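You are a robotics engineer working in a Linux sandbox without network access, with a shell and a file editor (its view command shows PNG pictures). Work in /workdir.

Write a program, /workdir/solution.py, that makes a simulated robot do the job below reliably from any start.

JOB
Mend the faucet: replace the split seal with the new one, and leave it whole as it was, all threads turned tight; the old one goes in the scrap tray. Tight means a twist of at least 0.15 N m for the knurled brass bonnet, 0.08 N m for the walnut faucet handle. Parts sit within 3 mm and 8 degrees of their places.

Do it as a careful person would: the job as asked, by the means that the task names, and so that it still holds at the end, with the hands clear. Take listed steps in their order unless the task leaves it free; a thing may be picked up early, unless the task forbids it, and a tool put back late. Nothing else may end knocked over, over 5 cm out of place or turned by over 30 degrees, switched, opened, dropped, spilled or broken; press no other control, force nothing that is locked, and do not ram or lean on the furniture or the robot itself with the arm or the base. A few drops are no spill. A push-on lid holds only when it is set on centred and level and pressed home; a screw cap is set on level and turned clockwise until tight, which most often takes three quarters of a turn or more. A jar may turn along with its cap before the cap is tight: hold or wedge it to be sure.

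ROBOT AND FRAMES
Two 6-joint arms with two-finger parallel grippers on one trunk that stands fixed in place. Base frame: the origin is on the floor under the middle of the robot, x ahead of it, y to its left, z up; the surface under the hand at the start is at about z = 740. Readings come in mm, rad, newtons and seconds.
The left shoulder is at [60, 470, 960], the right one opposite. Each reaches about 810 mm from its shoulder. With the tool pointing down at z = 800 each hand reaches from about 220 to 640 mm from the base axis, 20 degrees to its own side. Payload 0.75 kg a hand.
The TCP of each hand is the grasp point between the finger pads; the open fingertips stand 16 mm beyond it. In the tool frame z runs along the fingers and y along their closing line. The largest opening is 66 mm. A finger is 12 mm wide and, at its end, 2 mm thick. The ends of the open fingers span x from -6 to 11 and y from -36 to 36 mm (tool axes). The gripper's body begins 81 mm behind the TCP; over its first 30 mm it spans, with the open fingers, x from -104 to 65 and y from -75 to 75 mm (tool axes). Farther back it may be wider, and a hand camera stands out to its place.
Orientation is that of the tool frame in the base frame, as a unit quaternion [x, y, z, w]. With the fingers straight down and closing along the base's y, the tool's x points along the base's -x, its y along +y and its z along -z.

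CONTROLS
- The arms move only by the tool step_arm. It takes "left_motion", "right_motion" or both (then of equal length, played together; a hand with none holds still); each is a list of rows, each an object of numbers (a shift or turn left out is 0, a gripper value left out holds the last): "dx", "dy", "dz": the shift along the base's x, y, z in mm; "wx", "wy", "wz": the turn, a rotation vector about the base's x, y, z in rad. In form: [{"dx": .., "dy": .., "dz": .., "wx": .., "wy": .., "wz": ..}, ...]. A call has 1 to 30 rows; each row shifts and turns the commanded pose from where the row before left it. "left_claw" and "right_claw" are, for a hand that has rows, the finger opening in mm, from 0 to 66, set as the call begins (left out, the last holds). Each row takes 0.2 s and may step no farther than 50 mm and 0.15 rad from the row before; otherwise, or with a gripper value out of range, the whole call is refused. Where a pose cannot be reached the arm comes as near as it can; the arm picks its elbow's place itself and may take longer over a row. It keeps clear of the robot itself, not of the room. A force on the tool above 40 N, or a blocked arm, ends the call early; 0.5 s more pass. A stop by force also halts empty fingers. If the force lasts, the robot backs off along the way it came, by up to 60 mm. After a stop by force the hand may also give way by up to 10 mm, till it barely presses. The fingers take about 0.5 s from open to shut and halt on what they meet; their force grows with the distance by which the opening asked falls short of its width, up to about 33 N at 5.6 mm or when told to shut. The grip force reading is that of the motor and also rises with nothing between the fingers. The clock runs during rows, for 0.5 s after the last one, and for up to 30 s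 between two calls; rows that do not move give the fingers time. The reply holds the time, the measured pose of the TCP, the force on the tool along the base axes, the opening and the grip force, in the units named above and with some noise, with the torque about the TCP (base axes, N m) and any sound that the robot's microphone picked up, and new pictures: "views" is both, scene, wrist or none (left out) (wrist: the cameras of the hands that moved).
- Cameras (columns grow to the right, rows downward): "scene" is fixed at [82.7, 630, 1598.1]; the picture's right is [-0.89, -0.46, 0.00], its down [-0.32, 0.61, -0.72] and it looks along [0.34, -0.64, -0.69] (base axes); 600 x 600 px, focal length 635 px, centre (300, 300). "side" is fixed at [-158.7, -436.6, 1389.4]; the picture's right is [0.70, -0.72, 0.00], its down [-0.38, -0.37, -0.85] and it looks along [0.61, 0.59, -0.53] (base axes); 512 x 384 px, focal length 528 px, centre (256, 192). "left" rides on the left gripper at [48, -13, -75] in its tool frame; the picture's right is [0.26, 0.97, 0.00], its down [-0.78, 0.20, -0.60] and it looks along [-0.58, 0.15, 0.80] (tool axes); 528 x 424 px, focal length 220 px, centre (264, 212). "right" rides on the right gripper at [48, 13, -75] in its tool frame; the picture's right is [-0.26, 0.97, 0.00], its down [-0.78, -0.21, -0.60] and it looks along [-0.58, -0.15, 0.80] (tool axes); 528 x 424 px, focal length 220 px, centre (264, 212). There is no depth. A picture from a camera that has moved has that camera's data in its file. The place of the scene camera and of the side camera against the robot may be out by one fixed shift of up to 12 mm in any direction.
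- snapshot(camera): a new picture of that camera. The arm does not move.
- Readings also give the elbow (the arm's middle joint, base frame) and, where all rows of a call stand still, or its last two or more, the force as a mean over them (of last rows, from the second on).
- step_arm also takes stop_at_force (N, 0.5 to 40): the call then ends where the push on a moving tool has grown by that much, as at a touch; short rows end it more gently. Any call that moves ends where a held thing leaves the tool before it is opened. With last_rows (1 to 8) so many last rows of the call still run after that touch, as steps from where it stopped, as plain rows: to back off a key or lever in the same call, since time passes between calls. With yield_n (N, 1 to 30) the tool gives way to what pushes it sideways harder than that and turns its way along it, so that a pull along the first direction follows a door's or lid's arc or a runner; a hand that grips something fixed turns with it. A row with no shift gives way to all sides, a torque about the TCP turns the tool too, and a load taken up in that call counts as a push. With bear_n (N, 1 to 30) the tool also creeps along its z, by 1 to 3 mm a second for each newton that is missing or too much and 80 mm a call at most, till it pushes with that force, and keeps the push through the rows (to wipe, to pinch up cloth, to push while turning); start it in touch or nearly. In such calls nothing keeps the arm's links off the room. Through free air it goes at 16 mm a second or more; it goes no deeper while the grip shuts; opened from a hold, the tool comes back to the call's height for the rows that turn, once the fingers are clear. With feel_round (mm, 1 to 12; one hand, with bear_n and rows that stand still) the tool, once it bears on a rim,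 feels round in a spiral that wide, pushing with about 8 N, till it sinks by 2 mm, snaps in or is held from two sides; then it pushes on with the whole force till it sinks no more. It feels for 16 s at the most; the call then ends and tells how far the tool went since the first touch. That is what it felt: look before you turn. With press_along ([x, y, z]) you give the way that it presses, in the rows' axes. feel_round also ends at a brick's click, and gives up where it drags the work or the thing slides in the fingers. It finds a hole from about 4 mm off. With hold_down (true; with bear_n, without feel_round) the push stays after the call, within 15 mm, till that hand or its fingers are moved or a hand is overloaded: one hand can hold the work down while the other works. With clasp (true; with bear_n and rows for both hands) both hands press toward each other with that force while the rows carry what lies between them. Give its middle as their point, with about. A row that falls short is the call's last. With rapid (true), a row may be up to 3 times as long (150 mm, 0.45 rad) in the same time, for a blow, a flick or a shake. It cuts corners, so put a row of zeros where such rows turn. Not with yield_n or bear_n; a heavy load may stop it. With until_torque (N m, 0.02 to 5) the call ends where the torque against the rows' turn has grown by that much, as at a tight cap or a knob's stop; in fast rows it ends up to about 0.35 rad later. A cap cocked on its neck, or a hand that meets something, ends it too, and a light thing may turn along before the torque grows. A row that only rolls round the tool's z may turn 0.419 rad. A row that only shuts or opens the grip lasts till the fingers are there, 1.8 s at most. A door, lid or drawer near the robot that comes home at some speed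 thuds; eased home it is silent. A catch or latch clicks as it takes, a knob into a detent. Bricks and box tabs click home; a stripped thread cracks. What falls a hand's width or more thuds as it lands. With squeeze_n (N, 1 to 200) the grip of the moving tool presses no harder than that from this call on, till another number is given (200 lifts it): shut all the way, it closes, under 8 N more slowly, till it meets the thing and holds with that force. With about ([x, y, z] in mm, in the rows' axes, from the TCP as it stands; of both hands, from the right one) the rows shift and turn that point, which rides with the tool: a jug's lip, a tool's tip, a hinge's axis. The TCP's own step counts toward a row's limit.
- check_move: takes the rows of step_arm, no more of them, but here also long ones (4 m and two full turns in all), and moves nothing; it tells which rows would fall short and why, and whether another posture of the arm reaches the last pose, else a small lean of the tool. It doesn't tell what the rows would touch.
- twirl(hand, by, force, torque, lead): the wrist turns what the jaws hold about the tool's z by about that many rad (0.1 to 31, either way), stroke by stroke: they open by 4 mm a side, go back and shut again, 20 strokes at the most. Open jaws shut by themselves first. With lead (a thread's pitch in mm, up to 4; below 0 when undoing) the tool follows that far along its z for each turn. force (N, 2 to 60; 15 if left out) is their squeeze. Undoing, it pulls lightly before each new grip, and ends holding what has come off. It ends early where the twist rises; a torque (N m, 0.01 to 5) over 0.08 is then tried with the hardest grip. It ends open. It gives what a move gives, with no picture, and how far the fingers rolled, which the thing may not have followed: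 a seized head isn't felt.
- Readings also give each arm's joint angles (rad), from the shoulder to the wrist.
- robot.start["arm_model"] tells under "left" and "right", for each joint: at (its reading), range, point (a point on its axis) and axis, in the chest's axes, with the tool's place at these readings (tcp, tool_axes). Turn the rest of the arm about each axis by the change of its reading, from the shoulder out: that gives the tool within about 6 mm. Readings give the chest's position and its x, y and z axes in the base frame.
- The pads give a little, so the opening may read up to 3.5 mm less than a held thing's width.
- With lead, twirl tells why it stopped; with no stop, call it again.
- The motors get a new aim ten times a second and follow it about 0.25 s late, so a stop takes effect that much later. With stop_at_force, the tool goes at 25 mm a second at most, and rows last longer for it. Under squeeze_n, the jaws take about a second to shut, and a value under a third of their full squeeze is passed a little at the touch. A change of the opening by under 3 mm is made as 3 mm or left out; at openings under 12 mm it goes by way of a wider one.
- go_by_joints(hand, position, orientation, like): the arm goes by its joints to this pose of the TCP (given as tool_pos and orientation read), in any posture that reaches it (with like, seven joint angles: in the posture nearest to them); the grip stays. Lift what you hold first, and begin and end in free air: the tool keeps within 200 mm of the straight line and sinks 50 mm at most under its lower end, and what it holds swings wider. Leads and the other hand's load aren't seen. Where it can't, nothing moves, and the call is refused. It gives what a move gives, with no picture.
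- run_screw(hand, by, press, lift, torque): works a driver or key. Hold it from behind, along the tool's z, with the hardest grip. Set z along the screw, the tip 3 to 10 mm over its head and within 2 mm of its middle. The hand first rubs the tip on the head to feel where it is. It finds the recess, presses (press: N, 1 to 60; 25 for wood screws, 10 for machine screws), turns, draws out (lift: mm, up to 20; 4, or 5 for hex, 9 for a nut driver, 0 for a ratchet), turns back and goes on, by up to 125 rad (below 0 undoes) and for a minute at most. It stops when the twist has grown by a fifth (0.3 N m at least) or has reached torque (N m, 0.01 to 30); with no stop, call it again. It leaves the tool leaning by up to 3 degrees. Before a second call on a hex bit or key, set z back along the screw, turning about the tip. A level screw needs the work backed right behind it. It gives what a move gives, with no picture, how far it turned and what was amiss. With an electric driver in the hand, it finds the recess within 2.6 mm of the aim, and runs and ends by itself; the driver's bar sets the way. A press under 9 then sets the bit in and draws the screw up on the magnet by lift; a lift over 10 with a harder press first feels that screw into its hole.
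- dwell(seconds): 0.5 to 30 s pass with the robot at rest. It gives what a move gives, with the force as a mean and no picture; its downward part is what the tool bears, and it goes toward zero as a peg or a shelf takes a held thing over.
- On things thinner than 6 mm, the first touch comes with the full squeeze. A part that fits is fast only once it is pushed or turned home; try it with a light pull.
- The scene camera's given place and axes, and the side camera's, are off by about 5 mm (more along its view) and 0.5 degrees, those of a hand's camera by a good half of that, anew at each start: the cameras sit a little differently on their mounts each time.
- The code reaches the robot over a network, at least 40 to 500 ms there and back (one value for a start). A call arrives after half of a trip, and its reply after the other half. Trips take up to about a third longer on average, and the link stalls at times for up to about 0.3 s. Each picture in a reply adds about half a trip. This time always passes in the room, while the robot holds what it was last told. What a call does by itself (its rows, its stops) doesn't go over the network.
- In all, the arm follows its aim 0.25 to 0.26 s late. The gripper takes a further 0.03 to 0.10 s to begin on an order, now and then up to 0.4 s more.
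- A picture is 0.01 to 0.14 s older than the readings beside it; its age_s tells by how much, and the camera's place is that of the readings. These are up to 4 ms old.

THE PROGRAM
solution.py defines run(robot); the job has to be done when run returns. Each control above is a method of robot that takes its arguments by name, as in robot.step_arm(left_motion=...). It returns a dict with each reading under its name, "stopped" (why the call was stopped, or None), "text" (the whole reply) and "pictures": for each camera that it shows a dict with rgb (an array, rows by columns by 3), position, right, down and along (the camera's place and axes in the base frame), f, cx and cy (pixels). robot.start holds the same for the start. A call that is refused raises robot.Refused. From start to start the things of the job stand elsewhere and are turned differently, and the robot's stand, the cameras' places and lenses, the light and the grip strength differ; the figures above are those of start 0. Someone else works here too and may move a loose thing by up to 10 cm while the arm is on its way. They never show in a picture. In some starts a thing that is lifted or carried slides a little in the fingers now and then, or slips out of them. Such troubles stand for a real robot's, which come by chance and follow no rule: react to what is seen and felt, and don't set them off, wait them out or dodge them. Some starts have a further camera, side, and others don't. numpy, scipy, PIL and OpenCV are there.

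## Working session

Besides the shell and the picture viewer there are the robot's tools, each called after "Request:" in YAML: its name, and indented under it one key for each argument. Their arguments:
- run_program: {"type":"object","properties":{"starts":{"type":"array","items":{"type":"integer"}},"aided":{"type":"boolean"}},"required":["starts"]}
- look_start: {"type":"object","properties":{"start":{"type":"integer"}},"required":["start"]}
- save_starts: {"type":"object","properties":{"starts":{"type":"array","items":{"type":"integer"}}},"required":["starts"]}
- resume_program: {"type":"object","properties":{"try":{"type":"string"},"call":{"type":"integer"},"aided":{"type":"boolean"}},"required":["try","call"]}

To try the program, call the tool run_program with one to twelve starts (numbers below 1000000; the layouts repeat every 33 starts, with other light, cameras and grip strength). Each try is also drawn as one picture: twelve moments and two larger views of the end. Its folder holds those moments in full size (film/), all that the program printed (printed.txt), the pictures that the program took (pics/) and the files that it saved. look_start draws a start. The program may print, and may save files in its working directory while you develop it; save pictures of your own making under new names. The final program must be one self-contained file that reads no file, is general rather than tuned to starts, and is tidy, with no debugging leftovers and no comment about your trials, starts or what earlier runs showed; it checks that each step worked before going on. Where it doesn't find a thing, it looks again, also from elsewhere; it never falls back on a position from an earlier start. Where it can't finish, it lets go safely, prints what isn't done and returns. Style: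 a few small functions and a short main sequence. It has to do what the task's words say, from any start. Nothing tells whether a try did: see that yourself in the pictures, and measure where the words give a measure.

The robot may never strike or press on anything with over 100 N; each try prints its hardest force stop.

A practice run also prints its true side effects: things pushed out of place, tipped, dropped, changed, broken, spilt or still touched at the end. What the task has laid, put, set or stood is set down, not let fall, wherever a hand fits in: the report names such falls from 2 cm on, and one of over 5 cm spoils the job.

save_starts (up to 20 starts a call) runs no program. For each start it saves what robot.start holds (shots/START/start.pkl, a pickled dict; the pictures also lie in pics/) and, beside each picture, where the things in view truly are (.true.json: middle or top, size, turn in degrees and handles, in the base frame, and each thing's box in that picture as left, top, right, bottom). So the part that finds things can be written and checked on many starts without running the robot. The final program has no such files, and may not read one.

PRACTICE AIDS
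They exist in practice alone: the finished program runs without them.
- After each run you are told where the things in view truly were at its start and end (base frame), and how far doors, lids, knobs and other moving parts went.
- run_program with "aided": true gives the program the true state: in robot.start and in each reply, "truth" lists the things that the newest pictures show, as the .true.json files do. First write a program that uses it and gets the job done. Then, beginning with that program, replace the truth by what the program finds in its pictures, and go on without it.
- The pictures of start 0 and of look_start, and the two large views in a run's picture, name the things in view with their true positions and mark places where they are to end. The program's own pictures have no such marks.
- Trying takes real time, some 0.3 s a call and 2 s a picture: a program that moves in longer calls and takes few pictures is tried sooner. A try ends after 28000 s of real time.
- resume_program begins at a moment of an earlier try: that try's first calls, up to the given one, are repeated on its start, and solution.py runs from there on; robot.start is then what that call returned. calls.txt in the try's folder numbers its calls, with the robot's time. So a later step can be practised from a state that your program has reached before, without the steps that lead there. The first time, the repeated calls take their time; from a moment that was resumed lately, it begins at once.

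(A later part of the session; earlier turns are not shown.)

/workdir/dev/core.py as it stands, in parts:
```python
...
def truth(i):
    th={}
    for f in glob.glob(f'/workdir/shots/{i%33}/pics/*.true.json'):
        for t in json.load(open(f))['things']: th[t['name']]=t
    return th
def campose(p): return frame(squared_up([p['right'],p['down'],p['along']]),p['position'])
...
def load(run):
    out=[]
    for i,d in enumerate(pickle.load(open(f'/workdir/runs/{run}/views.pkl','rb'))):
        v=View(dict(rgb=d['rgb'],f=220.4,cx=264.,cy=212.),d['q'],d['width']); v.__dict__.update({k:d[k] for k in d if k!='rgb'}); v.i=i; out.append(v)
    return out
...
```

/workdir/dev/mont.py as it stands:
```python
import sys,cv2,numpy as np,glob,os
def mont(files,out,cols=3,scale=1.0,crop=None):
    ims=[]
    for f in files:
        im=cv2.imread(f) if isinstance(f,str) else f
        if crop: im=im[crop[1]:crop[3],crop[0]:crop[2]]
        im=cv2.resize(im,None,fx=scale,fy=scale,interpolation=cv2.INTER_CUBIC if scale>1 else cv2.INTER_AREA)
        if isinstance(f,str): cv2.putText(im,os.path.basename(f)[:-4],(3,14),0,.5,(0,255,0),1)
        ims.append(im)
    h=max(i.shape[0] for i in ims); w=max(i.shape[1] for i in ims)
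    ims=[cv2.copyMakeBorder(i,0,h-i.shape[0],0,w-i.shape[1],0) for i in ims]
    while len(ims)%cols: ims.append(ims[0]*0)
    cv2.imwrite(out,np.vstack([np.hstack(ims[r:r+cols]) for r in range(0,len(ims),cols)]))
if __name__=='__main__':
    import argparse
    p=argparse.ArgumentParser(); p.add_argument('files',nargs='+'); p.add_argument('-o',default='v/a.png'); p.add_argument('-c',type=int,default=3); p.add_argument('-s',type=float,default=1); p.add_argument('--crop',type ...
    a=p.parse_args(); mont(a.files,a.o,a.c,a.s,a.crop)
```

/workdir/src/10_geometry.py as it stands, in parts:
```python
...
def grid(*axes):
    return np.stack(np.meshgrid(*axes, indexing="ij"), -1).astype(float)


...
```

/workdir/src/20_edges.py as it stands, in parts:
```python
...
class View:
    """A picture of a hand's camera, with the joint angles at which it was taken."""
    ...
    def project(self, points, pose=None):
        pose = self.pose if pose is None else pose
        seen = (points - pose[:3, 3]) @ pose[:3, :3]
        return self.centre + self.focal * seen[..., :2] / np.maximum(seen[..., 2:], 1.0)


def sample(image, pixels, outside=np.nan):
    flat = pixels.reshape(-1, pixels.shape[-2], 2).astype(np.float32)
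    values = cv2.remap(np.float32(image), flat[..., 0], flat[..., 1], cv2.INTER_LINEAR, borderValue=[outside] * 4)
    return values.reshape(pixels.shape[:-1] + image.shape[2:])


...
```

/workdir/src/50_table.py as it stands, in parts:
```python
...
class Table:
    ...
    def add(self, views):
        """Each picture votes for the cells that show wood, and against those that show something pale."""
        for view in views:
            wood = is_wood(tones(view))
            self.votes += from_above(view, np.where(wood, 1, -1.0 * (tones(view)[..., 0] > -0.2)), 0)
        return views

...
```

View /workdir/v/a.png

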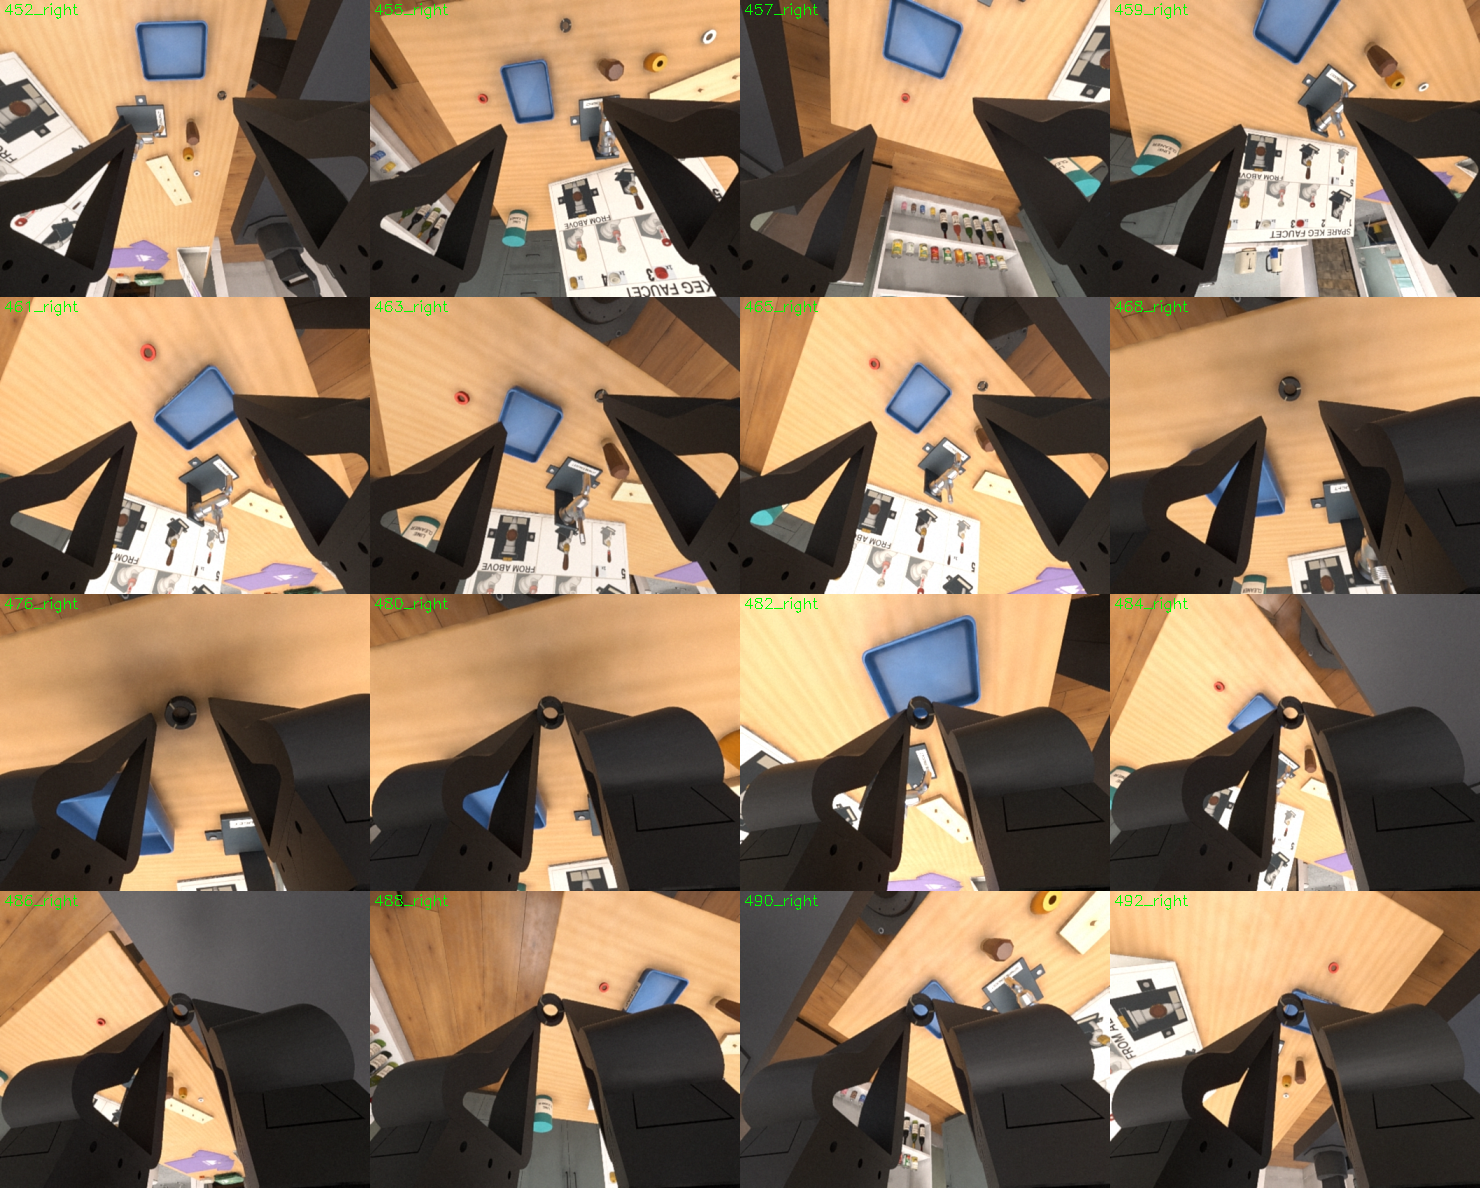

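View /workdir/v/b.png

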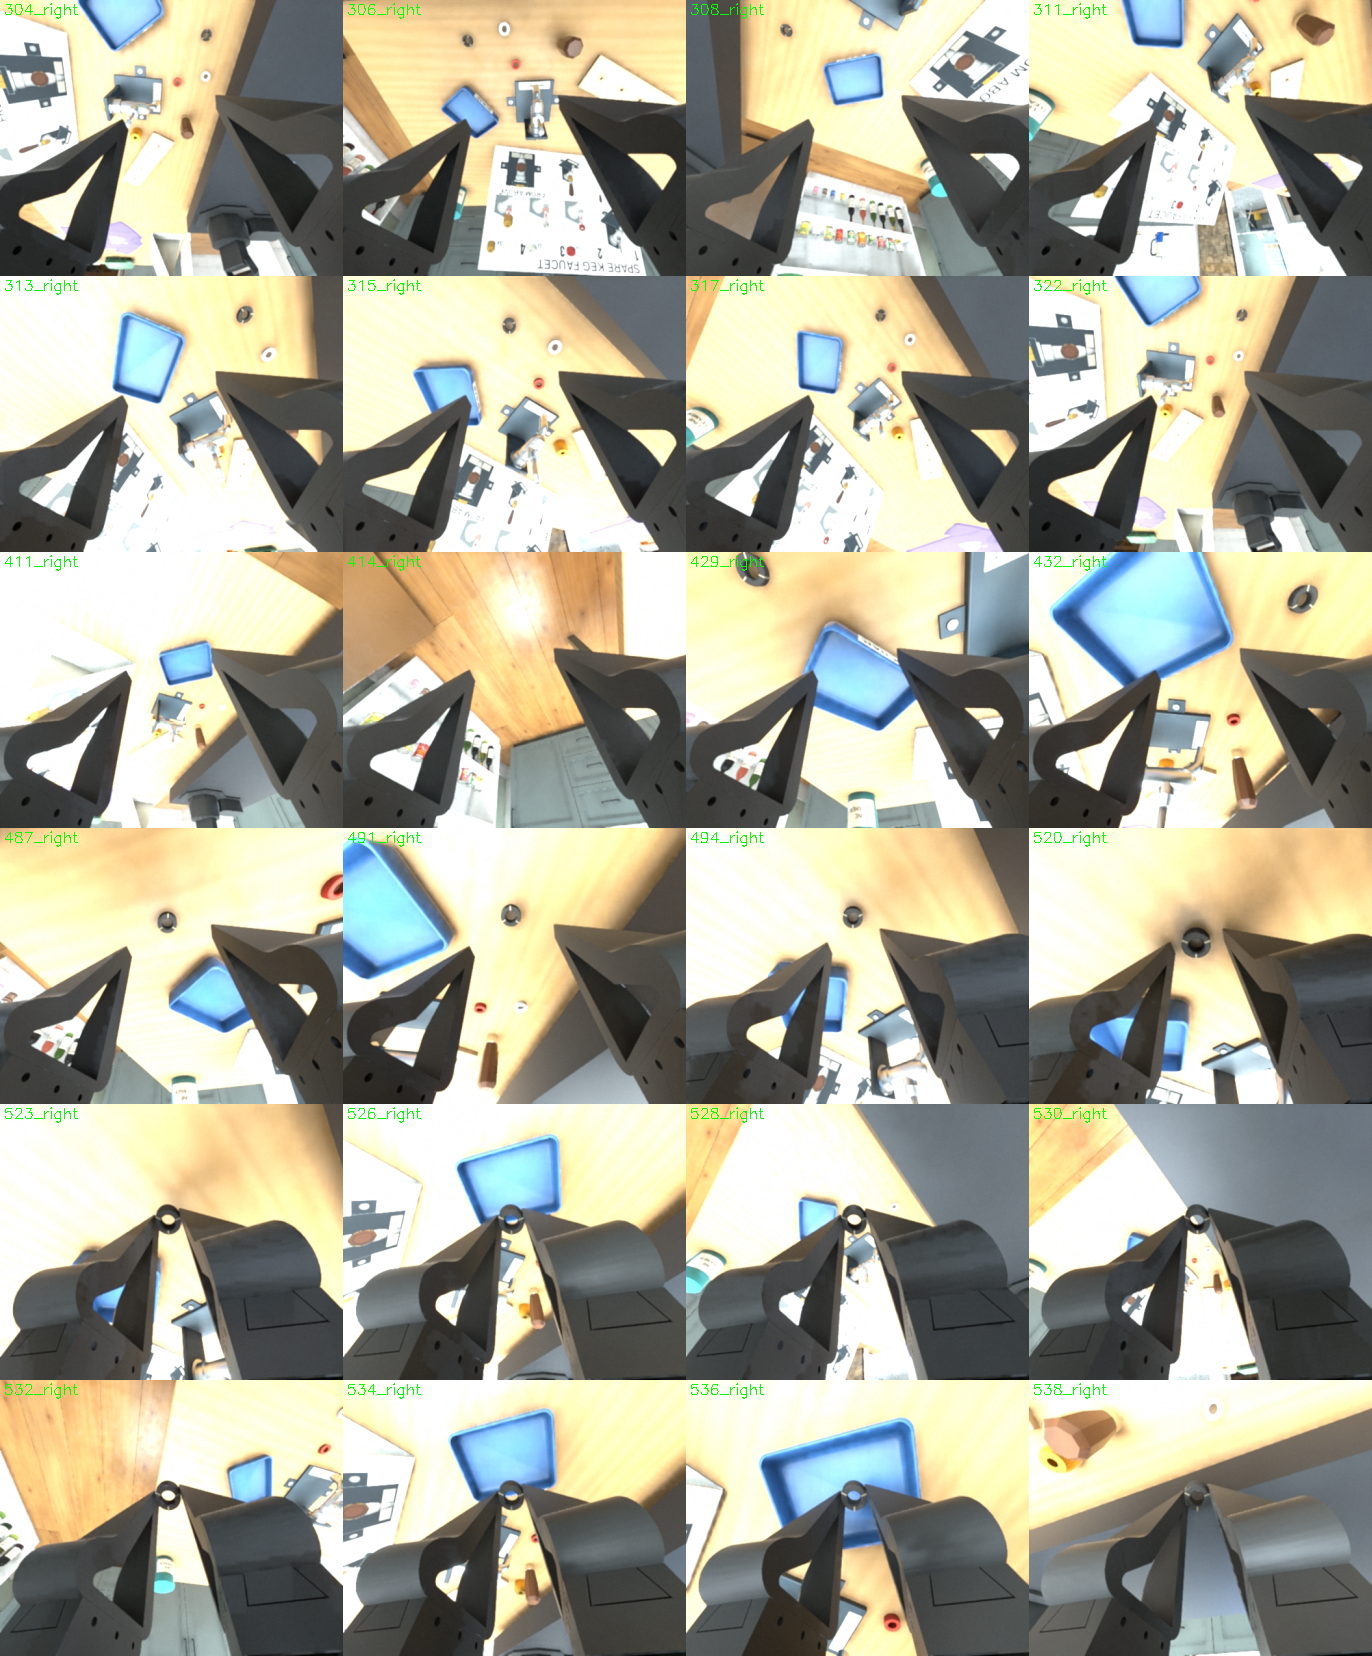

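```bash
cd /workdir && cat runs/039_start124/pics/304_right.json; cat > dev/an42.py <<'E'
import glob,cv2,numpy as np,os,re
rows=[]
seen=set()
for d in sorted(glob.glob('/workdir/runs/0*_start*'),reverse=True):
    s=int(re.search(r'start(\d+)',d).group(1))
    for h in ('left','right'):
        fs=sorted(glob.glob(d+f'/pics/*_{h}.png'))
        if len(fs)<6 or (s,h) in seen: continue
        seen.add((s,h))
        r=[]
        for f in fs[:40]:
            im=cv2.imread(f)[:200,100:430].reshape(-1,3)
            r.append([(im[:,2]>248).mean(),(im[:,1]>248).mean(),(im[:,0]>248).mean(),*np.median(im,0)[::-1]])
        r=np.array(r)
        rows.append((np.median(r[1:,4]),s,h,os.path.basename(d),len(fs),r[0],np.median(r[1:],0),r[1:].max(0)))
np.set_printoptions(precision=2,suppress=True,linewidth=220)
rows.sort(key=lambda r:-r[0])
print(len(rows))
for r in rows[:22]+rows[len(rows)//2:len(rows)//2+2]+rows[-8:]: print(*r[1:])
E
python3 dev/an42.py
```

```text
{"position": [309.3, -70.1, 1085.9], "right": [-0.9902, -0.1395, -0.0001], "down": [-0.1119, 0.7944, 0.5971], "along": [-0.0832, 0.5912, -0.8022], "f": 220.4, "cx": 264.0, "cy": 212.0, "age_s": 0.04}68
124 right 039_start124 57 [  0.7    0.6    0.18 254.   254.   222.  ] [  0.63   0.49   0.11 254.   246.   193.  ] [  0.87   0.74   0.31 255.   254.   225.  ]
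111 left 036_start111 77 [  0.63   0.07   0.02 254.   223.   161.  ] [  0.49   0.11   0.03 245.   203.   152.  ] [  0.85   0.43   0.23 255.   241.   180.  ]
94 left 037_start94 84 [  0.04   0.02   0.   220.   177.   128.  ] [  0.17   0.01   0.01 233.   187.   138.  ] [  0.6    0.08   0.03 254.   208.   154.  ]
121 left 038_start121 57 [  0.39   0.08   0.   238.   191.   137.  ] [  0.29   0.06   0.01 222.   180.   134.  ] [  0.85   0.35   0.17 255.   223.   160.  ]
126 right 039_start126 14 [  0.39   0.     0.   186.   135.    93.  ] [  0.22   0.     0.   225.   176.   125.  ] [  0.77   0.02   0.01 255.   220.   155.  ]
112 left 038_start112 55 [  0.24   0.05   0.   242.   196.   140.  ] [  0.   0.   0. 213. 171. 122.] [  0.18   0.04   0.01 240.   194.   138.  ]
131 right 039_start131 14 [  0.   0.   0. 172. 133. 118.] [  0.   0.   0. 216. 170. 120.] [  0.3    0.01   0.   240.   195.   141.  ]
94 right 037_start94 21 [  0.59   0.01   0.   253.   211.   158.  ] [  0.03   0.     0.   214.   168.5  127.5 ] [  0.53   0.02   0.02 250.   204.   154.  ]
134 right 039_start134 24 [  0.02   0.01   0.01 214.   177.   139.  ] [  0.02   0.     0.   204.   167.   131.  ] [  0.58   0.03   0.02 253.   209.   163.  ]
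124 left 039_start124 43 [  0.06   0.05   0.   209.   179.   138.  ] [  0.02   0.01   0.   195.   167.   126.  ] [  0.55   0.12   0.03 252.   224.   171.  ]
123 right 038_start123 15 [  0.1   0.    0.  172.  125.   92. ] [  0.04   0.     0.   214.5  167.   122.5 ] [  0.56   0.02   0.01 252.   199.   144.  ]
123 left 038_start123 101 [  0.18   0.01   0.   230.   173.   119.  ] [  0.17   0.01   0.   215.   163.   115.  ] [  0.81   0.1    0.02 255.   226.   157.  ]
120 right 038_start120 26 [  0.1   0.    0.  223.  185.  143. ] [  0.   0.   0. 197. 161. 120.] [  0.04   0.     0.   214.   175.   135.  ]
116 left 038_start116 58 [  0.01   0.     0.   205.   163.   116.  ] [  0.01   0.     0.   200.   159.   115.  ] [  0.62   0.07   0.02 253.   207.   152.  ]
116 right 038_start116 15 [  0.09   0.     0.   172.   134.   110.  ] [  0.   0.   0. 193. 158. 127.] [  0.45   0.02   0.02 246.   204.   155.  ]
125 left 039_start125 29 [  0.03   0.     0.   174.   144.   113.  ] [  0.    0.    0.  198.  157.5 113. ] [  0.13   0.04   0.01 225.   181.   134.  ]
99 right 037_start99 32 [  0.34   0.02   0.   198.   164.   130.  ] [  0.01   0.     0.   196.   157.   117.  ] [  0.47   0.05   0.01 244.   196.   139.  ]
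111 right 036_start111 29 [  0.52   0.01   0.   251.   195.   139.  ] [  0.05   0.     0.   202.   157.   118.  ] [  0.57   0.13   0.02 253.   200.   141.  ]
91 right 037_start91 24 [  0.   0.   0. 214. 176. 139.] [  0.   0.   0. 188. 156. 122.] [  0.2    0.03   0.03 233.   190.   152.  ]
126 left 039_start126 54 [  0.   0.   0. 191. 154. 107.] [  0.   0.   0. 190. 154. 107.] [  0.08   0.07   0.01 226.   188.   136.  ]
91 left 037_start91 73 [  0.08   0.     0.   218.   174.   128.  ] [  0.01   0.     0.   190.   154.   115.  ] [  0.22   0.02   0.01 224.   180.   135.  ]
112 right 038_start112 17 [  0.11   0.     0.   231.   182.   128.  ] [  0.    0.    0.  198.5 153.5 117.5] [  0.19   0.01   0.01 235.   186.   134.  ]
115 left 038_start115 62 [  0.05   0.     0.   205.   157.   110.  ] [  0.02   0.     0.   194.   148.   104.  ] [  0.3    0.09   0.01 223.   171.   122.  ]
117 left 038_start117 53 [  0.   0.   0. 194. 157. 109.] [  0.   0.   0. 182. 147. 104.] [  0.15   0.01   0.   221.   178.   124.  ]
127 right 039_start127 15 [  0.   0.   0. 196. 153. 111.] [  0.    0.    0.  162.  127.5  96.5] [  0.   0.   0. 187. 145. 110.]
135 right 039_start135 15 [  0.   0.   0. 166. 136. 105.] [  0.    0.    0.  157.  127.   99.5] [  0.01   0.     0.   190.   152.   118.  ]
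96 left 037_start96 66 [  0.   0.   0. 179. 138.  91.] [  0.   0.   0. 164. 127.  85.] [  0.1    0.05   0.   195.   151.   100.  ]
128 left 039_start128 53 [  0.   0.   0. 159. 130.  95.] [  0.   0.   0. 153. 124.  89.] [  0.04   0.02   0.01 176.   145.   112.  ]
122 right 038_start122 21 [  0.   0.   0. 168. 138. 105.] [  0.    0.    0.  153.  122.   91.5] [  0.   0.   0. 186. 148. 112.]
119 left 038_start119 54 [  0.   0.   0. 191. 151.  98.] [  0.   0.   0. 155. 121.  83.] [  0.   0.   0. 188. 148.  95.]
130 right 039_start130 15 [  0.   0.   0. 175. 141. 103.] [  0.    0.    0.  147.5 119.5  99. ] [  0.06   0.02   0.01 199.   160.   115.  ]
96 right 037_start96 27 [  0.   0.   0. 184. 143. 103.] [  0.    0.    0.  146.5 109.   81.5] [  0.03   0.01   0.   188.   146.   100.  ]
```

```bash
cd /workdir && df -h . | tail -1; du -sh runs shots; nproc; ls shots | tr '\n' ' '; ls shots/0 shots/0/pics; cp -r src old/src_run039 2>/dev/null; cp solution.py old/solution_run039.py; ls old
```

```text
/dev/vda        252G  4.1G   78G   5% /
2.5G	runs
144M	shots
2
0 1 10 11 12 13 14 15 16 17 18 19 2 20 21 22 23 24 25 26 27 28 29 3 30 31 32 4 5 6 7 8 9 shots/0:
pics
start.pkl

shots/0/pics:
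000_left.json
000_left.png
000_left.true.json
000_right.json
000_right.png
000_right.true.json
000_scene.json
000_scene.png
000_scene.true.json
000_side.json
000_side.png
000_side.true.json
solution_run039.py
src_a
src_run017
src_run025
src_run030
src_run031
src_run032
src_run033
src_run036
src_run037
src_run038
src_run039
```

Request:
save_starts:
  starts: [124,125,111,94,121,1000,1001,1002,1003,1004,1005,1006,1007,1008,1009,1010,1011,1012,1013,1014]

```text
shots/124: start.pkl, pics/000_scene.true.json, pics/000_right.true.json, pics/000_left.true.json, pics/000_side.true.json
shots/125: start.pkl, pics/000_scene.true.json, pics/000_right.true.json, pics/000_left.true.json, pics/000_side.true.json
shots/111: start.pkl, pics/000_scene.true.json, pics/000_right.true.json, pics/000_left.true.json, pics/000_side.true.json
shots/94: start.pkl, pics/000_scene.true.json, pics/000_right.true.json, pics/000_left.true.json, pics/000_side.true.json
shots/121: start.pkl, pics/000_scene.true.json, pics/000_right.true.json, pics/000_left.true.json, pics/000_side.true.json
shots/1000: start.pkl, pics/000_scene.true.json, pics/000_right.true.json, pics/000_left.true.json, pics/000_side.true.json
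shots/1001: start.pkl, pics/000_scene.true.json, pics/000_right.true.json, pics/000_left.true.json, pics/000_side.true.json
shots/1002: start.pkl, pics/000_scene.true.json, pics/000_right.true.json, pics/000_left.true.json, pics/000_side.true.json
shots/1003: start.pkl, pics/000_scene.true.json, pics/000_right.true.json, pics/000_left.true.json, pics/000_side.true.json
shots/1004: start.pkl, pics/000_scene.true.json, pics/000_right.true.json, pics/000_left.true.json, pics/000_side.true.json
shots/1005: start.pkl, pics/000_scene.true.json, pics/000_right.true.json, pics/000_left.true.json, pics/000_side.true.json
shots/1006: start.pkl, pics/000_scene.true.json, pics/000_right.true.json, pics/000_left.true.json, pics/000_side.true.json
shots/1007: start.pkl, pics/000_scene.true.json, pics/000_right.true.json, pics/000_left.true.json, pics/000_side.true.json
shots/1008: start.pkl, pics/000_scene.true.json, pics/000_right.true.json, pics/000_left.true.json, pics/000_side.true.json
shots/1009: start.pkl, pics/000_scene.true.json, pics/000_right.true.json, pics/000_left.true.json, pics/000_side.true.json
shots/1010: start.pkl, pics/000_scene.true.json, pics/000_right.true.json, pics/000_left.true.json, pics/000_side.true.json
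shots/1011: start.pkl, pics/000_scene.true.json, pics/000_right.true.json, pics/000_left.true.json, pics/000_side.true.json
shots/1012: start.pkl, pics/000_scene.true.json, pics/000_right.true.json, pics/000_left.true.json, pics/000_side.true.json
shots/1013: start.pkl, pics/000_scene.true.json, pics/000_right.true.json, pics/000_left.true.json, pics/000_side.true.json
shots/1014: start.pkl, pics/000_scene.true.json, pics/000_right.true.json, pics/000_left.true.json, pics/000_side.true.json
```

Request:
save_starts:
  starts: [1015,1016,1017,1018,1019,1020,1021,1022,1023,1024,1025,1026,1027,1028,1029,1030,1031,1032,1033,1034]

```text
shots/1015: start.pkl, pics/000_scene.true.json, pics/000_right.true.json, pics/000_left.true.json, pics/000_side.true.json
shots/1016: start.pkl, pics/000_scene.true.json, pics/000_right.true.json, pics/000_left.true.json, pics/000_side.true.json
shots/1017: start.pkl, pics/000_scene.true.json, pics/000_right.true.json, pics/000_left.true.json, pics/000_side.true.json
shots/1018: start.pkl, pics/000_scene.true.json, pics/000_right.true.json, pics/000_left.true.json, pics/000_side.true.json
shots/1019: start.pkl, pics/000_scene.true.json, pics/000_right.true.json, pics/000_left.true.json, pics/000_side.true.json
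shots/1020: start.pkl, pics/000_scene.true.json, pics/000_right.true.json, pics/000_left.true.json, pics/000_side.true.json
shots/1021: start.pkl, pics/000_scene.true.json, pics/000_right.true.json, pics/000_left.true.json, pics/000_side.true.json
shots/1022: start.pkl, pics/000_scene.true.json, pics/000_right.true.json, pics/000_left.true.json, pics/000_side.true.json
shots/1023: start.pkl, pics/000_scene.true.json, pics/000_right.true.json, pics/000_left.true.json, pics/000_side.true.json
shots/1024: start.pkl, pics/000_scene.true.json, pics/000_right.true.json, pics/000_left.true.json, pics/000_side.true.json
shots/1025: start.pkl, pics/000_scene.true.json, pics/000_right.true.json, pics/000_left.true.json, pics/000_side.true.json
shots/1026: start.pkl, pics/000_scene.true.json, pics/000_right.true.json, pics/000_left.true.json, pics/000_side.true.json
shots/1027: start.pkl, pics/000_scene.true.json, pics/000_right.true.json, pics/000_left.true.json, pics/000_side.true.json
shots/1028: start.pkl, pics/000_scene.true.json, pics/000_right.true.json, pics/000_left.true.json, pics/000_side.true.json
shots/1029: start.pkl, pics/000_scene.true.json, pics/000_right.true.json, pics/000_left.true.json, pics/000_side.true.json
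shots/1030: start.pkl, pics/000_scene.true.json, pics/000_right.true.json, pics/000_left.true.json, pics/000_side.true.json
shots/1031: start.pkl, pics/000_scene.true.json, pics/000_right.true.json, pics/000_left.true.json, pics/000_side.true.json
shots/1032: start.pkl, pics/000_scene.true.json, pics/000_right.true.json, pics/000_left.true.json, pics/000_side.true.json
shots/1033: start.pkl, pics/000_scene.true.json, pics/000_right.true.json, pics/000_left.true.json, pics/000_side.true.json
shots/1034: start.pkl, pics/000_scene.true.json, pics/000_right.true.json, pics/000_left.true.json, pics/000_side.true.json
```

Request:
save_starts:
  starts: [1035,1036,1037,1038,1039,1040,1041,1042,1043,1044,1045,1046,1047,1048,1049,1050,1051,1052,1053,1054]

```text
shots/1035: start.pkl, pics/000_scene.true.json, pics/000_right.true.json, pics/000_left.true.json, pics/000_side.true.json
shots/1036: start.pkl, pics/000_scene.true.json, pics/000_right.true.json, pics/000_left.true.json, pics/000_side.true.json
shots/1037: start.pkl, pics/000_scene.true.json, pics/000_right.true.json, pics/000_left.true.json, pics/000_side.true.json
shots/1038: start.pkl, pics/000_scene.true.json, pics/000_right.true.json, pics/000_left.true.json, pics/000_side.true.json
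shots/1039: start.pkl, pics/000_scene.true.json, pics/000_right.true.json, pics/000_left.true.json, pics/000_side.true.json
shots/1040: start.pkl, pics/000_scene.true.json, pics/000_right.true.json, pics/000_left.true.json, pics/000_side.true.json
shots/1041: start.pkl, pics/000_scene.true.json, pics/000_right.true.json, pics/000_left.true.json, pics/000_side.true.json
shots/1042: start.pkl, pics/000_scene.true.json, pics/000_right.true.json, pics/000_left.true.json, pics/000_side.true.json
shots/1043: start.pkl, pics/000_scene.true.json, pics/000_right.true.json, pics/000_left.true.json, pics/000_side.true.json
shots/1044: start.pkl, pics/000_scene.true.json, pics/000_right.true.json, pics/000_left.true.json, pics/000_side.true.json
shots/1045: start.pkl, pics/000_scene.true.json, pics/000_right.true.json, pics/000_left.true.json, pics/000_side.true.json
shots/1046: start.pkl, pics/000_scene.true.json, pics/000_right.true.json, pics/000_left.true.json, pics/000_side.true.json
shots/1047: start.pkl, pics/000_scene.true.json, pics/000_right.true.json, pics/000_left.true.json, pics/000_side.true.json
shots/1048: start.pkl, pics/000_scene.true.json, pics/000_right.true.json, pics/000_left.true.json, pics/000_side.true.json
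shots/1049: start.pkl, pics/000_scene.true.json, pics/000_right.true.json, pics/000_left.true.json, pics/000_side.true.json
shots/1050: start.pkl, pics/000_scene.true.json, pics/000_right.true.json, pics/000_left.true.json, pics/000_side.true.json
shots/1051: start.pkl, pics/000_scene.true.json, pics/000_right.true.json, pics/000_left.true.json, pics/000_side.true.json
shots/1052: start.pkl, pics/000_scene.true.json, pics/000_right.true.json, pics/000_left.true.json, pics/000_side.true.json
shots/1053: start.pkl, pics/000_scene.true.json, pics/000_right.true.json, pics/000_left.true.json, pics/000_side.true.json
shots/1054: start.pkl, pics/000_scene.true.json, pics/000_right.true.json, pics/000_left.true.json, pics/000_side.true.json
```

Request:
save_starts:
  starts: [1055,1056,1057,1058,1059,1060,1061,1062,1063,1064,1065,1066,1067,1068,1069,1070,1071,1072,1073,1074]

```text
shots/1055: start.pkl, pics/000_scene.true.json, pics/000_right.true.json, pics/000_left.true.json, pics/000_side.true.json
shots/1056: start.pkl, pics/000_scene.true.json, pics/000_right.true.json, pics/000_left.true.json, pics/000_side.true.json
shots/1057: start.pkl, pics/000_scene.true.json, pics/000_right.true.json, pics/000_left.true.json, pics/000_side.true.json
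shots/1058: start.pkl, pics/000_scene.true.json, pics/000_right.true.json, pics/000_left.true.json, pics/000_side.true.json
shots/1059: start.pkl, pics/000_scene.true.json, pics/000_right.true.json, pics/000_left.true.json, pics/000_side.true.json
shots/1060: start.pkl, pics/000_scene.true.json, pics/000_right.true.json, pics/000_left.true.json, pics/000_side.true.json
shots/1061: start.pkl, pics/000_scene.true.json, pics/000_right.true.json, pics/000_left.true.json, pics/000_side.true.json
shots/1062: start.pkl, pics/000_scene.true.json, pics/000_right.true.json, pics/000_left.true.json, pics/000_side.true.json
shots/1063: start.pkl, pics/000_scene.true.json, pics/000_right.true.json, pics/000_left.true.json, pics/000_side.true.json
shots/1064: start.pkl, pics/000_scene.true.json, pics/000_right.true.json, pics/000_left.true.json, pics/000_side.true.json
shots/1065: start.pkl, pics/000_scene.true.json, pics/000_right.true.json, pics/000_left.true.json, pics/000_side.true.json
shots/1066: start.pkl, pics/000_scene.true.json, pics/000_right.true.json, pics/000_left.true.json, pics/000_side.true.json
shots/1067: start.pkl, pics/000_scene.true.json, pics/000_right.true.json, pics/000_left.true.json, pics/000_side.true.json
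shots/1068: start.pkl, pics/000_scene.true.json, pics/000_right.true.json, pics/000_left.true.json, pics/000_side.true.json
shots/1069: start.pkl, pics/000_scene.true.json, pics/000_right.true.json, pics/000_left.true.json, pics/000_side.true.json
shots/1070: start.pkl, pics/000_scene.true.json, pics/000_right.true.json, pics/000_left.true.json, pics/000_side.true.json
shots/1071: start.pkl, pics/000_scene.true.json, pics/000_right.true.json, pics/000_left.true.json, pics/000_side.true.json
shots/1072: start.pkl, pics/000_scene.true.json, pics/000_right.true.json, pics/000_left.true.json, pics/000_side.true.json
shots/1073: start.pkl, pics/000_scene.true.json, pics/000_right.true.json, pics/000_left.true.json, pics/000_side.true.json
shots/1074: start.pkl, pics/000_scene.true.json, pics/000_right.true.json, pics/000_left.true.json, pics/000_side.true.json
```

Request:
save_starts:
  starts: [1075,1076,1077,1078,1079,1080,1081,1082,1083,1084,1085,1086,1087,1088,1089,1090,1091,1092,1093,1094]

```text
shots/1075: start.pkl, pics/000_scene.true.json, pics/000_right.true.json, pics/000_left.true.json, pics/000_side.true.json
shots/1076: start.pkl, pics/000_scene.true.json, pics/000_right.true.json, pics/000_left.true.json, pics/000_side.true.json
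shots/1077: start.pkl, pics/000_scene.true.json, pics/000_right.true.json, pics/000_left.true.json, pics/000_side.true.json
shots/1078: start.pkl, pics/000_scene.true.json, pics/000_right.true.json, pics/000_left.true.json, pics/000_side.true.json
shots/1079: start.pkl, pics/000_scene.true.json, pics/000_right.true.json, pics/000_left.true.json, pics/000_side.true.json
shots/1080: start.pkl, pics/000_scene.true.json, pics/000_right.true.json, pics/000_left.true.json, pics/000_side.true.json
shots/1081: start.pkl, pics/000_scene.true.json, pics/000_right.true.json, pics/000_left.true.json, pics/000_side.true.json
shots/1082: start.pkl, pics/000_scene.true.json, pics/000_right.true.json, pics/000_left.true.json, pics/000_side.true.json
shots/1083: start.pkl, pics/000_scene.true.json, pics/000_right.true.json, pics/000_left.true.json, pics/000_side.true.json
shots/1084: start.pkl, pics/000_scene.true.json, pics/000_right.true.json, pics/000_left.true.json, pics/000_side.true.json
shots/1085: start.pkl, pics/000_scene.true.json, pics/000_right.true.json, pics/000_left.true.json, pics/000_side.true.json
shots/1086: start.pkl, pics/000_scene.true.json, pics/000_right.true.json, pics/000_left.true.json, pics/000_side.true.json
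shots/1087: start.pkl, pics/000_scene.true.json, pics/000_right.true.json, pics/000_left.true.json, pics/000_side.true.json
shots/1088: start.pkl, pics/000_scene.true.json, pics/000_right.true.json, pics/000_left.true.json, pics/000_side.true.json
shots/1089: start.pkl, pics/000_scene.true.json, pics/000_right.true.json, pics/000_left.true.json, pics/000_side.true.json
shots/1090: start.pkl, pics/000_scene.true.json, pics/000_right.true.json, pics/000_left.true.json, pics/000_side.true.json
shots/1091: start.pkl, pics/000_scene.true.json, pics/000_right.true.json, pics/000_left.true.json, pics/000_side.true.json
shots/1092: start.pkl, pics/000_scene.true.json, pics/000_right.true.json, pics/000_left.true.json, pics/000_side.true.json
shots/1093: start.pkl, pics/000_scene.true.json, pics/000_right.true.json, pics/000_left.true.json, pics/000_side.true.json
shots/1094: start.pkl, pics/000_scene.true.json, pics/000_right.true.json, pics/000_left.true.json, pics/000_side.true.json
```

Request:
save_starts:
  starts: [1095,1096,1097,1098,1099,1100,1101,1102,1103,1104,1105,1106,1107,1108,1109,1110,1111,1112,1113,1114]

```text
shots/1095: start.pkl, pics/000_scene.true.json, pics/000_right.true.json, pics/000_left.true.json, pics/000_side.true.json
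shots/1096: start.pkl, pics/000_scene.true.json, pics/000_right.true.json, pics/000_left.true.json, pics/000_side.true.json
shots/1097: start.pkl, pics/000_scene.true.json, pics/000_right.true.json, pics/000_left.true.json, pics/000_side.true.json
shots/1098: start.pkl, pics/000_scene.true.json, pics/000_right.true.json, pics/000_left.true.json, pics/000_side.true.json
shots/1099: start.pkl, pics/000_scene.true.json, pics/000_right.true.json, pics/000_left.true.json, pics/000_side.true.json
shots/1100: start.pkl, pics/000_scene.true.json, pics/000_right.true.json, pics/000_left.true.json, pics/000_side.true.json
shots/1101: start.pkl, pics/000_scene.true.json, pics/000_right.true.json, pics/000_left.true.json, pics/000_side.true.json
shots/1102: start.pkl, pics/000_scene.true.json, pics/000_right.true.json, pics/000_left.true.json, pics/000_side.true.json
shots/1103: start.pkl, pics/000_scene.true.json, pics/000_right.true.json, pics/000_left.true.json, pics/000_side.true.json
shots/1104: start.pkl, pics/000_scene.true.json, pics/000_right.true.json, pics/000_left.true.json, pics/000_side.true.json
shots/1105: start.pkl, pics/000_scene.true.json, pics/000_right.true.json, pics/000_left.true.json, pics/000_side.true.json
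shots/1106: start.pkl, pics/000_scene.true.json, pics/000_right.true.json, pics/000_left.true.json, pics/000_side.true.json
shots/1107: start.pkl, pics/000_scene.true.json, pics/000_right.true.json, pics/000_left.true.json, pics/000_side.true.json
shots/1108: start.pkl, pics/000_scene.true.json, pics/000_right.true.json, pics/000_left.true.json, pics/000_side.true.json
shots/1109: start.pkl, pics/000_scene.true.json, pics/000_right.true.json, pics/000_left.true.json, pics/000_side.true.json
shots/1110: start.pkl, pics/000_scene.true.json, pics/000_right.true.json, pics/000_left.true.json, pics/000_side.true.json
shots/1111: start.pkl, pics/000_scene.true.json, pics/000_right.true.json, pics/000_left.true.json, pics/000_side.true.json
shots/1112: start.pkl, pics/000_scene.true.json, pics/000_right.true.json, pics/000_left.true.json, pics/000_side.true.json
shots/1113: start.pkl, pics/000_scene.true.json, pics/000_right.true.json, pics/000_left.true.json, pics/000_side.true.json
shots/1114: start.pkl, pics/000_scene.true.json, pics/000_right.true.json, pics/000_left.true.json, pics/000_side.true.json
```

Request:
save_starts:
  starts: [1115,1116,1117,1118,1119,1120,1121,1122,1123,1124,1125,1126,1127,1128,1129,1130,1131,1132,1133,1134]

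```text
shots/1115: start.pkl, pics/000_scene.true.json, pics/000_right.true.json, pics/000_left.true.json, pics/000_side.true.json
shots/1116: start.pkl, pics/000_scene.true.json, pics/000_right.true.json, pics/000_left.true.json, pics/000_side.true.json
shots/1117: start.pkl, pics/000_scene.true.json, pics/000_right.true.json, pics/000_left.true.json, pics/000_side.true.json
shots/1118: start.pkl, pics/000_scene.true.json, pics/000_right.true.json, pics/000_left.true.json, pics/000_side.true.json
shots/1119: start.pkl, pics/000_scene.true.json, pics/000_right.true.json, pics/000_left.true.json, pics/000_side.true.json
shots/1120: start.pkl, pics/000_scene.true.json, pics/000_right.true.json, pics/000_left.true.json, pics/000_side.true.json
shots/1121: start.pkl, pics/000_scene.true.json, pics/000_right.true.json, pics/000_left.true.json, pics/000_side.true.json
shots/1122: start.pkl, pics/000_scene.true.json, pics/000_right.true.json, pics/000_left.true.json, pics/000_side.true.json
shots/1123: start.pkl, pics/000_scene.true.json, pics/000_right.true.json, pics/000_left.true.json, pics/000_side.true.json
shots/1124: start.pkl, pics/000_scene.true.json, pics/000_right.true.json, pics/000_left.true.json, pics/000_side.true.json
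shots/1125: start.pkl, pics/000_scene.true.json, pics/000_right.true.json, pics/000_left.true.json, pics/000_side.true.json
shots/1126: start.pkl, pics/000_scene.true.json, pics/000_right.true.json, pics/000_left.true.json, pics/000_side.true.json
shots/1127: start.pkl, pics/000_scene.true.json, pics/000_right.true.json, pics/000_left.true.json, pics/000_side.true.json
shots/1128: start.pkl, pics/000_scene.true.json, pics/000_right.true.json, pics/000_left.true.json, pics/000_side.true.json
shots/1129: start.pkl, pics/000_scene.true.json, pics/000_right.true.json, pics/000_left.true.json, pics/000_side.true.json
shots/1130: start.pkl, pics/000_scene.true.json, pics/000_right.true.json, pics/000_left.true.json, pics/000_side.true.json
shots/1131: start.pkl, pics/000_scene.true.json, pics/000_right.true.json, pics/000_left.true.json, pics/000_side.true.json
shots/1132: start.pkl, pics/000_scene.true.json, pics/000_right.true.json, pics/000_left.true.json, pics/000_side.true.json
shots/1133: start.pkl, pics/000_scene.true.json, pics/000_right.true.json, pics/000_left.true.json, pics/000_side.true.json
shots/1134: start.pkl, pics/000_scene.true.json, pics/000_right.true.json, pics/000_left.true.json, pics/000_side.true.json
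```

```bash
cd /workdir && cat > dev/an43.py <<'E'
from core import *
import os
rows=[]
for d in glob.glob('/workdir/shots/*'):
    s=int(os.path.basename(d)); st=pickle.load(open(d+'/start.pkl','rb'))
    F=np.array(truth(s)['walnut faucet handle']['centre'][:2])
    for h in ('left','right'):
        p=st['pictures'][h]; v=View(p,None,66); v.pose=campose(p)
        pts=grid(np.arange(250,F[0]+60,8),np.arange(-170,200,8),[740])[:,:,0]
        c=sample(v.rgb,v.project(pts)).reshape(-1,3); c=c[np.isfinite(c).all(1)]
        c=c[(c[:,0]>c[:,2]+15)&(c[:,0]>90)|(c.min(1)>240)]
        rows.append((np.median(c[:,1:].mean(1)),s,h,np.median(c,0),(c>248).mean(0),v.rgb.mean()))
rows.sort(key=lambda r:-r[0])
print(len(rows))
for r in rows[:25]+rows[len(rows)//2:][:2]+rows[-8:]: print(*r[1:])
print(np.percentile([r[0] for r in rows],[1,5,25,50,75,90,95,99]))
ch=np.array([np.log(r[3][:2]+12)-np.log(r[3][1:]+12) for r in rows if r[4][0]<.3]); print(np.percentile(ch,[0,1,5,50,95,99,100],axis=0).T)
mont([f'/workdir/shots/{r[1]}/pics/000_{r[2]}.png' for r in rows[:12]+rows[-4:]],'/workdir/v/a.png',4,.6)
E
python3 dev/an43.py
```

```text
346
124 right [254.65 254.58 239.06] [0.91 0.85 0.29] 170.27000696826758
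1131 right [254.   253.86 210.91] [0.68 0.64 0.  ] 126.94751018439108
1107 left [254.66 254.52 202.28] [0.91 0.86 0.01] 160.62625071469412
1032 right [254.48 254.12 199.22] [0.71 0.71 0.  ] 126.4699888031256
9 right [253.75 241.44 180.  ] [0.67 0.27 0.  ] 125.01658239231942
1012 right [254.28 218.74 173.39] [0.76 0.13 0.  ] 130.0772882123118
1120 right [254.72 225.86 164.  ] [0.8  0.06 0.02] 139.00000893367638
1022 right [243.84 211.34 162.84] [0.2  0.01 0.01] 121.13945617733943
1107 right [254.5  212.47 159.83] [0.89 0.   0.  ] 127.55595905993901
8 right [254.31 215.63 155.69] [0.86 0.   0.  ] 119.87026366256909
1129 right [253.45 209.5  159.31] [0.8  0.01 0.01] 130.13672247236516
1078 right [253.89 214.14 153.18] [0.73 0.15 0.  ] 120.15397042357537
1073 right [243.63 204.72 156.86] [0.15 0.   0.  ] 115.71644064465409
5 left [248.93 206.82 153.  ] [0.54 0.02 0.01] 132.39114910901466
26 right [254.32 210.35 148.04] [0.82 0.01 0.  ] 122.73852618162759
1117 right [250.   205.12 149.02] [0.6 0.  0. ] 125.67786800790928
1085 left [254.44 209.59 143.53] [0.79 0.02 0.01] 145.98436011053934
1056 right [244.94 203.07 148.89] [0.31 0.   0.  ] 122.6151580665142
1005 left [254.55 206.69 144.75] [0.84 0.01 0.01] 142.658492352773
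1064 left [253.22 203.95 143.62] [0.7  0.01 0.01] 136.39761262388032
1048 right [245.12 199.8  147.42] [0.42 0.03 0.01] 122.31438500571755
27 right [228.95 194.08 150.18] [0. 0. 0.] 111.52188750714694
1030 right [252.66 203.07 141.35] [0.71 0.01 0.01] 124.85473991090147
1129 left [244.05 198.33 144.78] [0.34 0.01 0.01] 124.35945689203355
23 left [230.16 195.   148.2 ] [0.16 0.   0.  ] 129.35404606203545
1132 right [226.26 189.6  142.69] [0.03 0.02 0.01] 114.15672199590242
30 left [236.   189.97 141.42] [0.34 0.07 0.01] 131.98864827520487
1069 left [184.44 141.82  96.52] [0. 0. 0.] 100.93259243377167
1112 left [175.76 140.21  97.47] [0. 0. 0.] 103.26904808700209
1090 right [183.83 141.03  92.42] [0. 0. 0.] 81.36299016104441
1095 left [182.   137.93  93.34] [0. 0. 0.] 102.89723740947208
1072 left [170.37 135.09  95.66] [0. 0. 0.] 96.39980733037926
1003 left [162.8  133.65  95.  ] [0. 0. 0.] 104.71819313417191
31 left [174.56 130.44  85.62] [0. 0. 0.] 102.05240047884506
1054 right [151.15 120.99  86.7 ] [0. 0. 0.] 79.95263811463694
[nan nan nan nan nan nan nan nan]
[[0.06 0.14 0.15 0.2  0.26 0.27 0.28]
 [0.19 0.21 0.25 0.31 0.37 0.39 0.41]]
numpy/_core/fromnumeric.py:3860: RuntimeWarning: Mean of empty slice.
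  return _methods._mean(a, axis=axis, dtype=dtype,
numpy/_core/_methods.py:144: RuntimeWarning: invalid value encountered in divide
  ret = ret.dtype.type(ret / rcount)
numpy/_core/_methods.py:136: RuntimeWarning: invalid value encountered in divide
  ret = um.true_divide(
/workdir/dev/an43.py:12: RuntimeWarning: Mean of empty slice.
  rows.append((np.median(c[:,1:].mean(1)),s,h,np.median(c,0),(c>248).mean(0),v.rgb.mean()))
```

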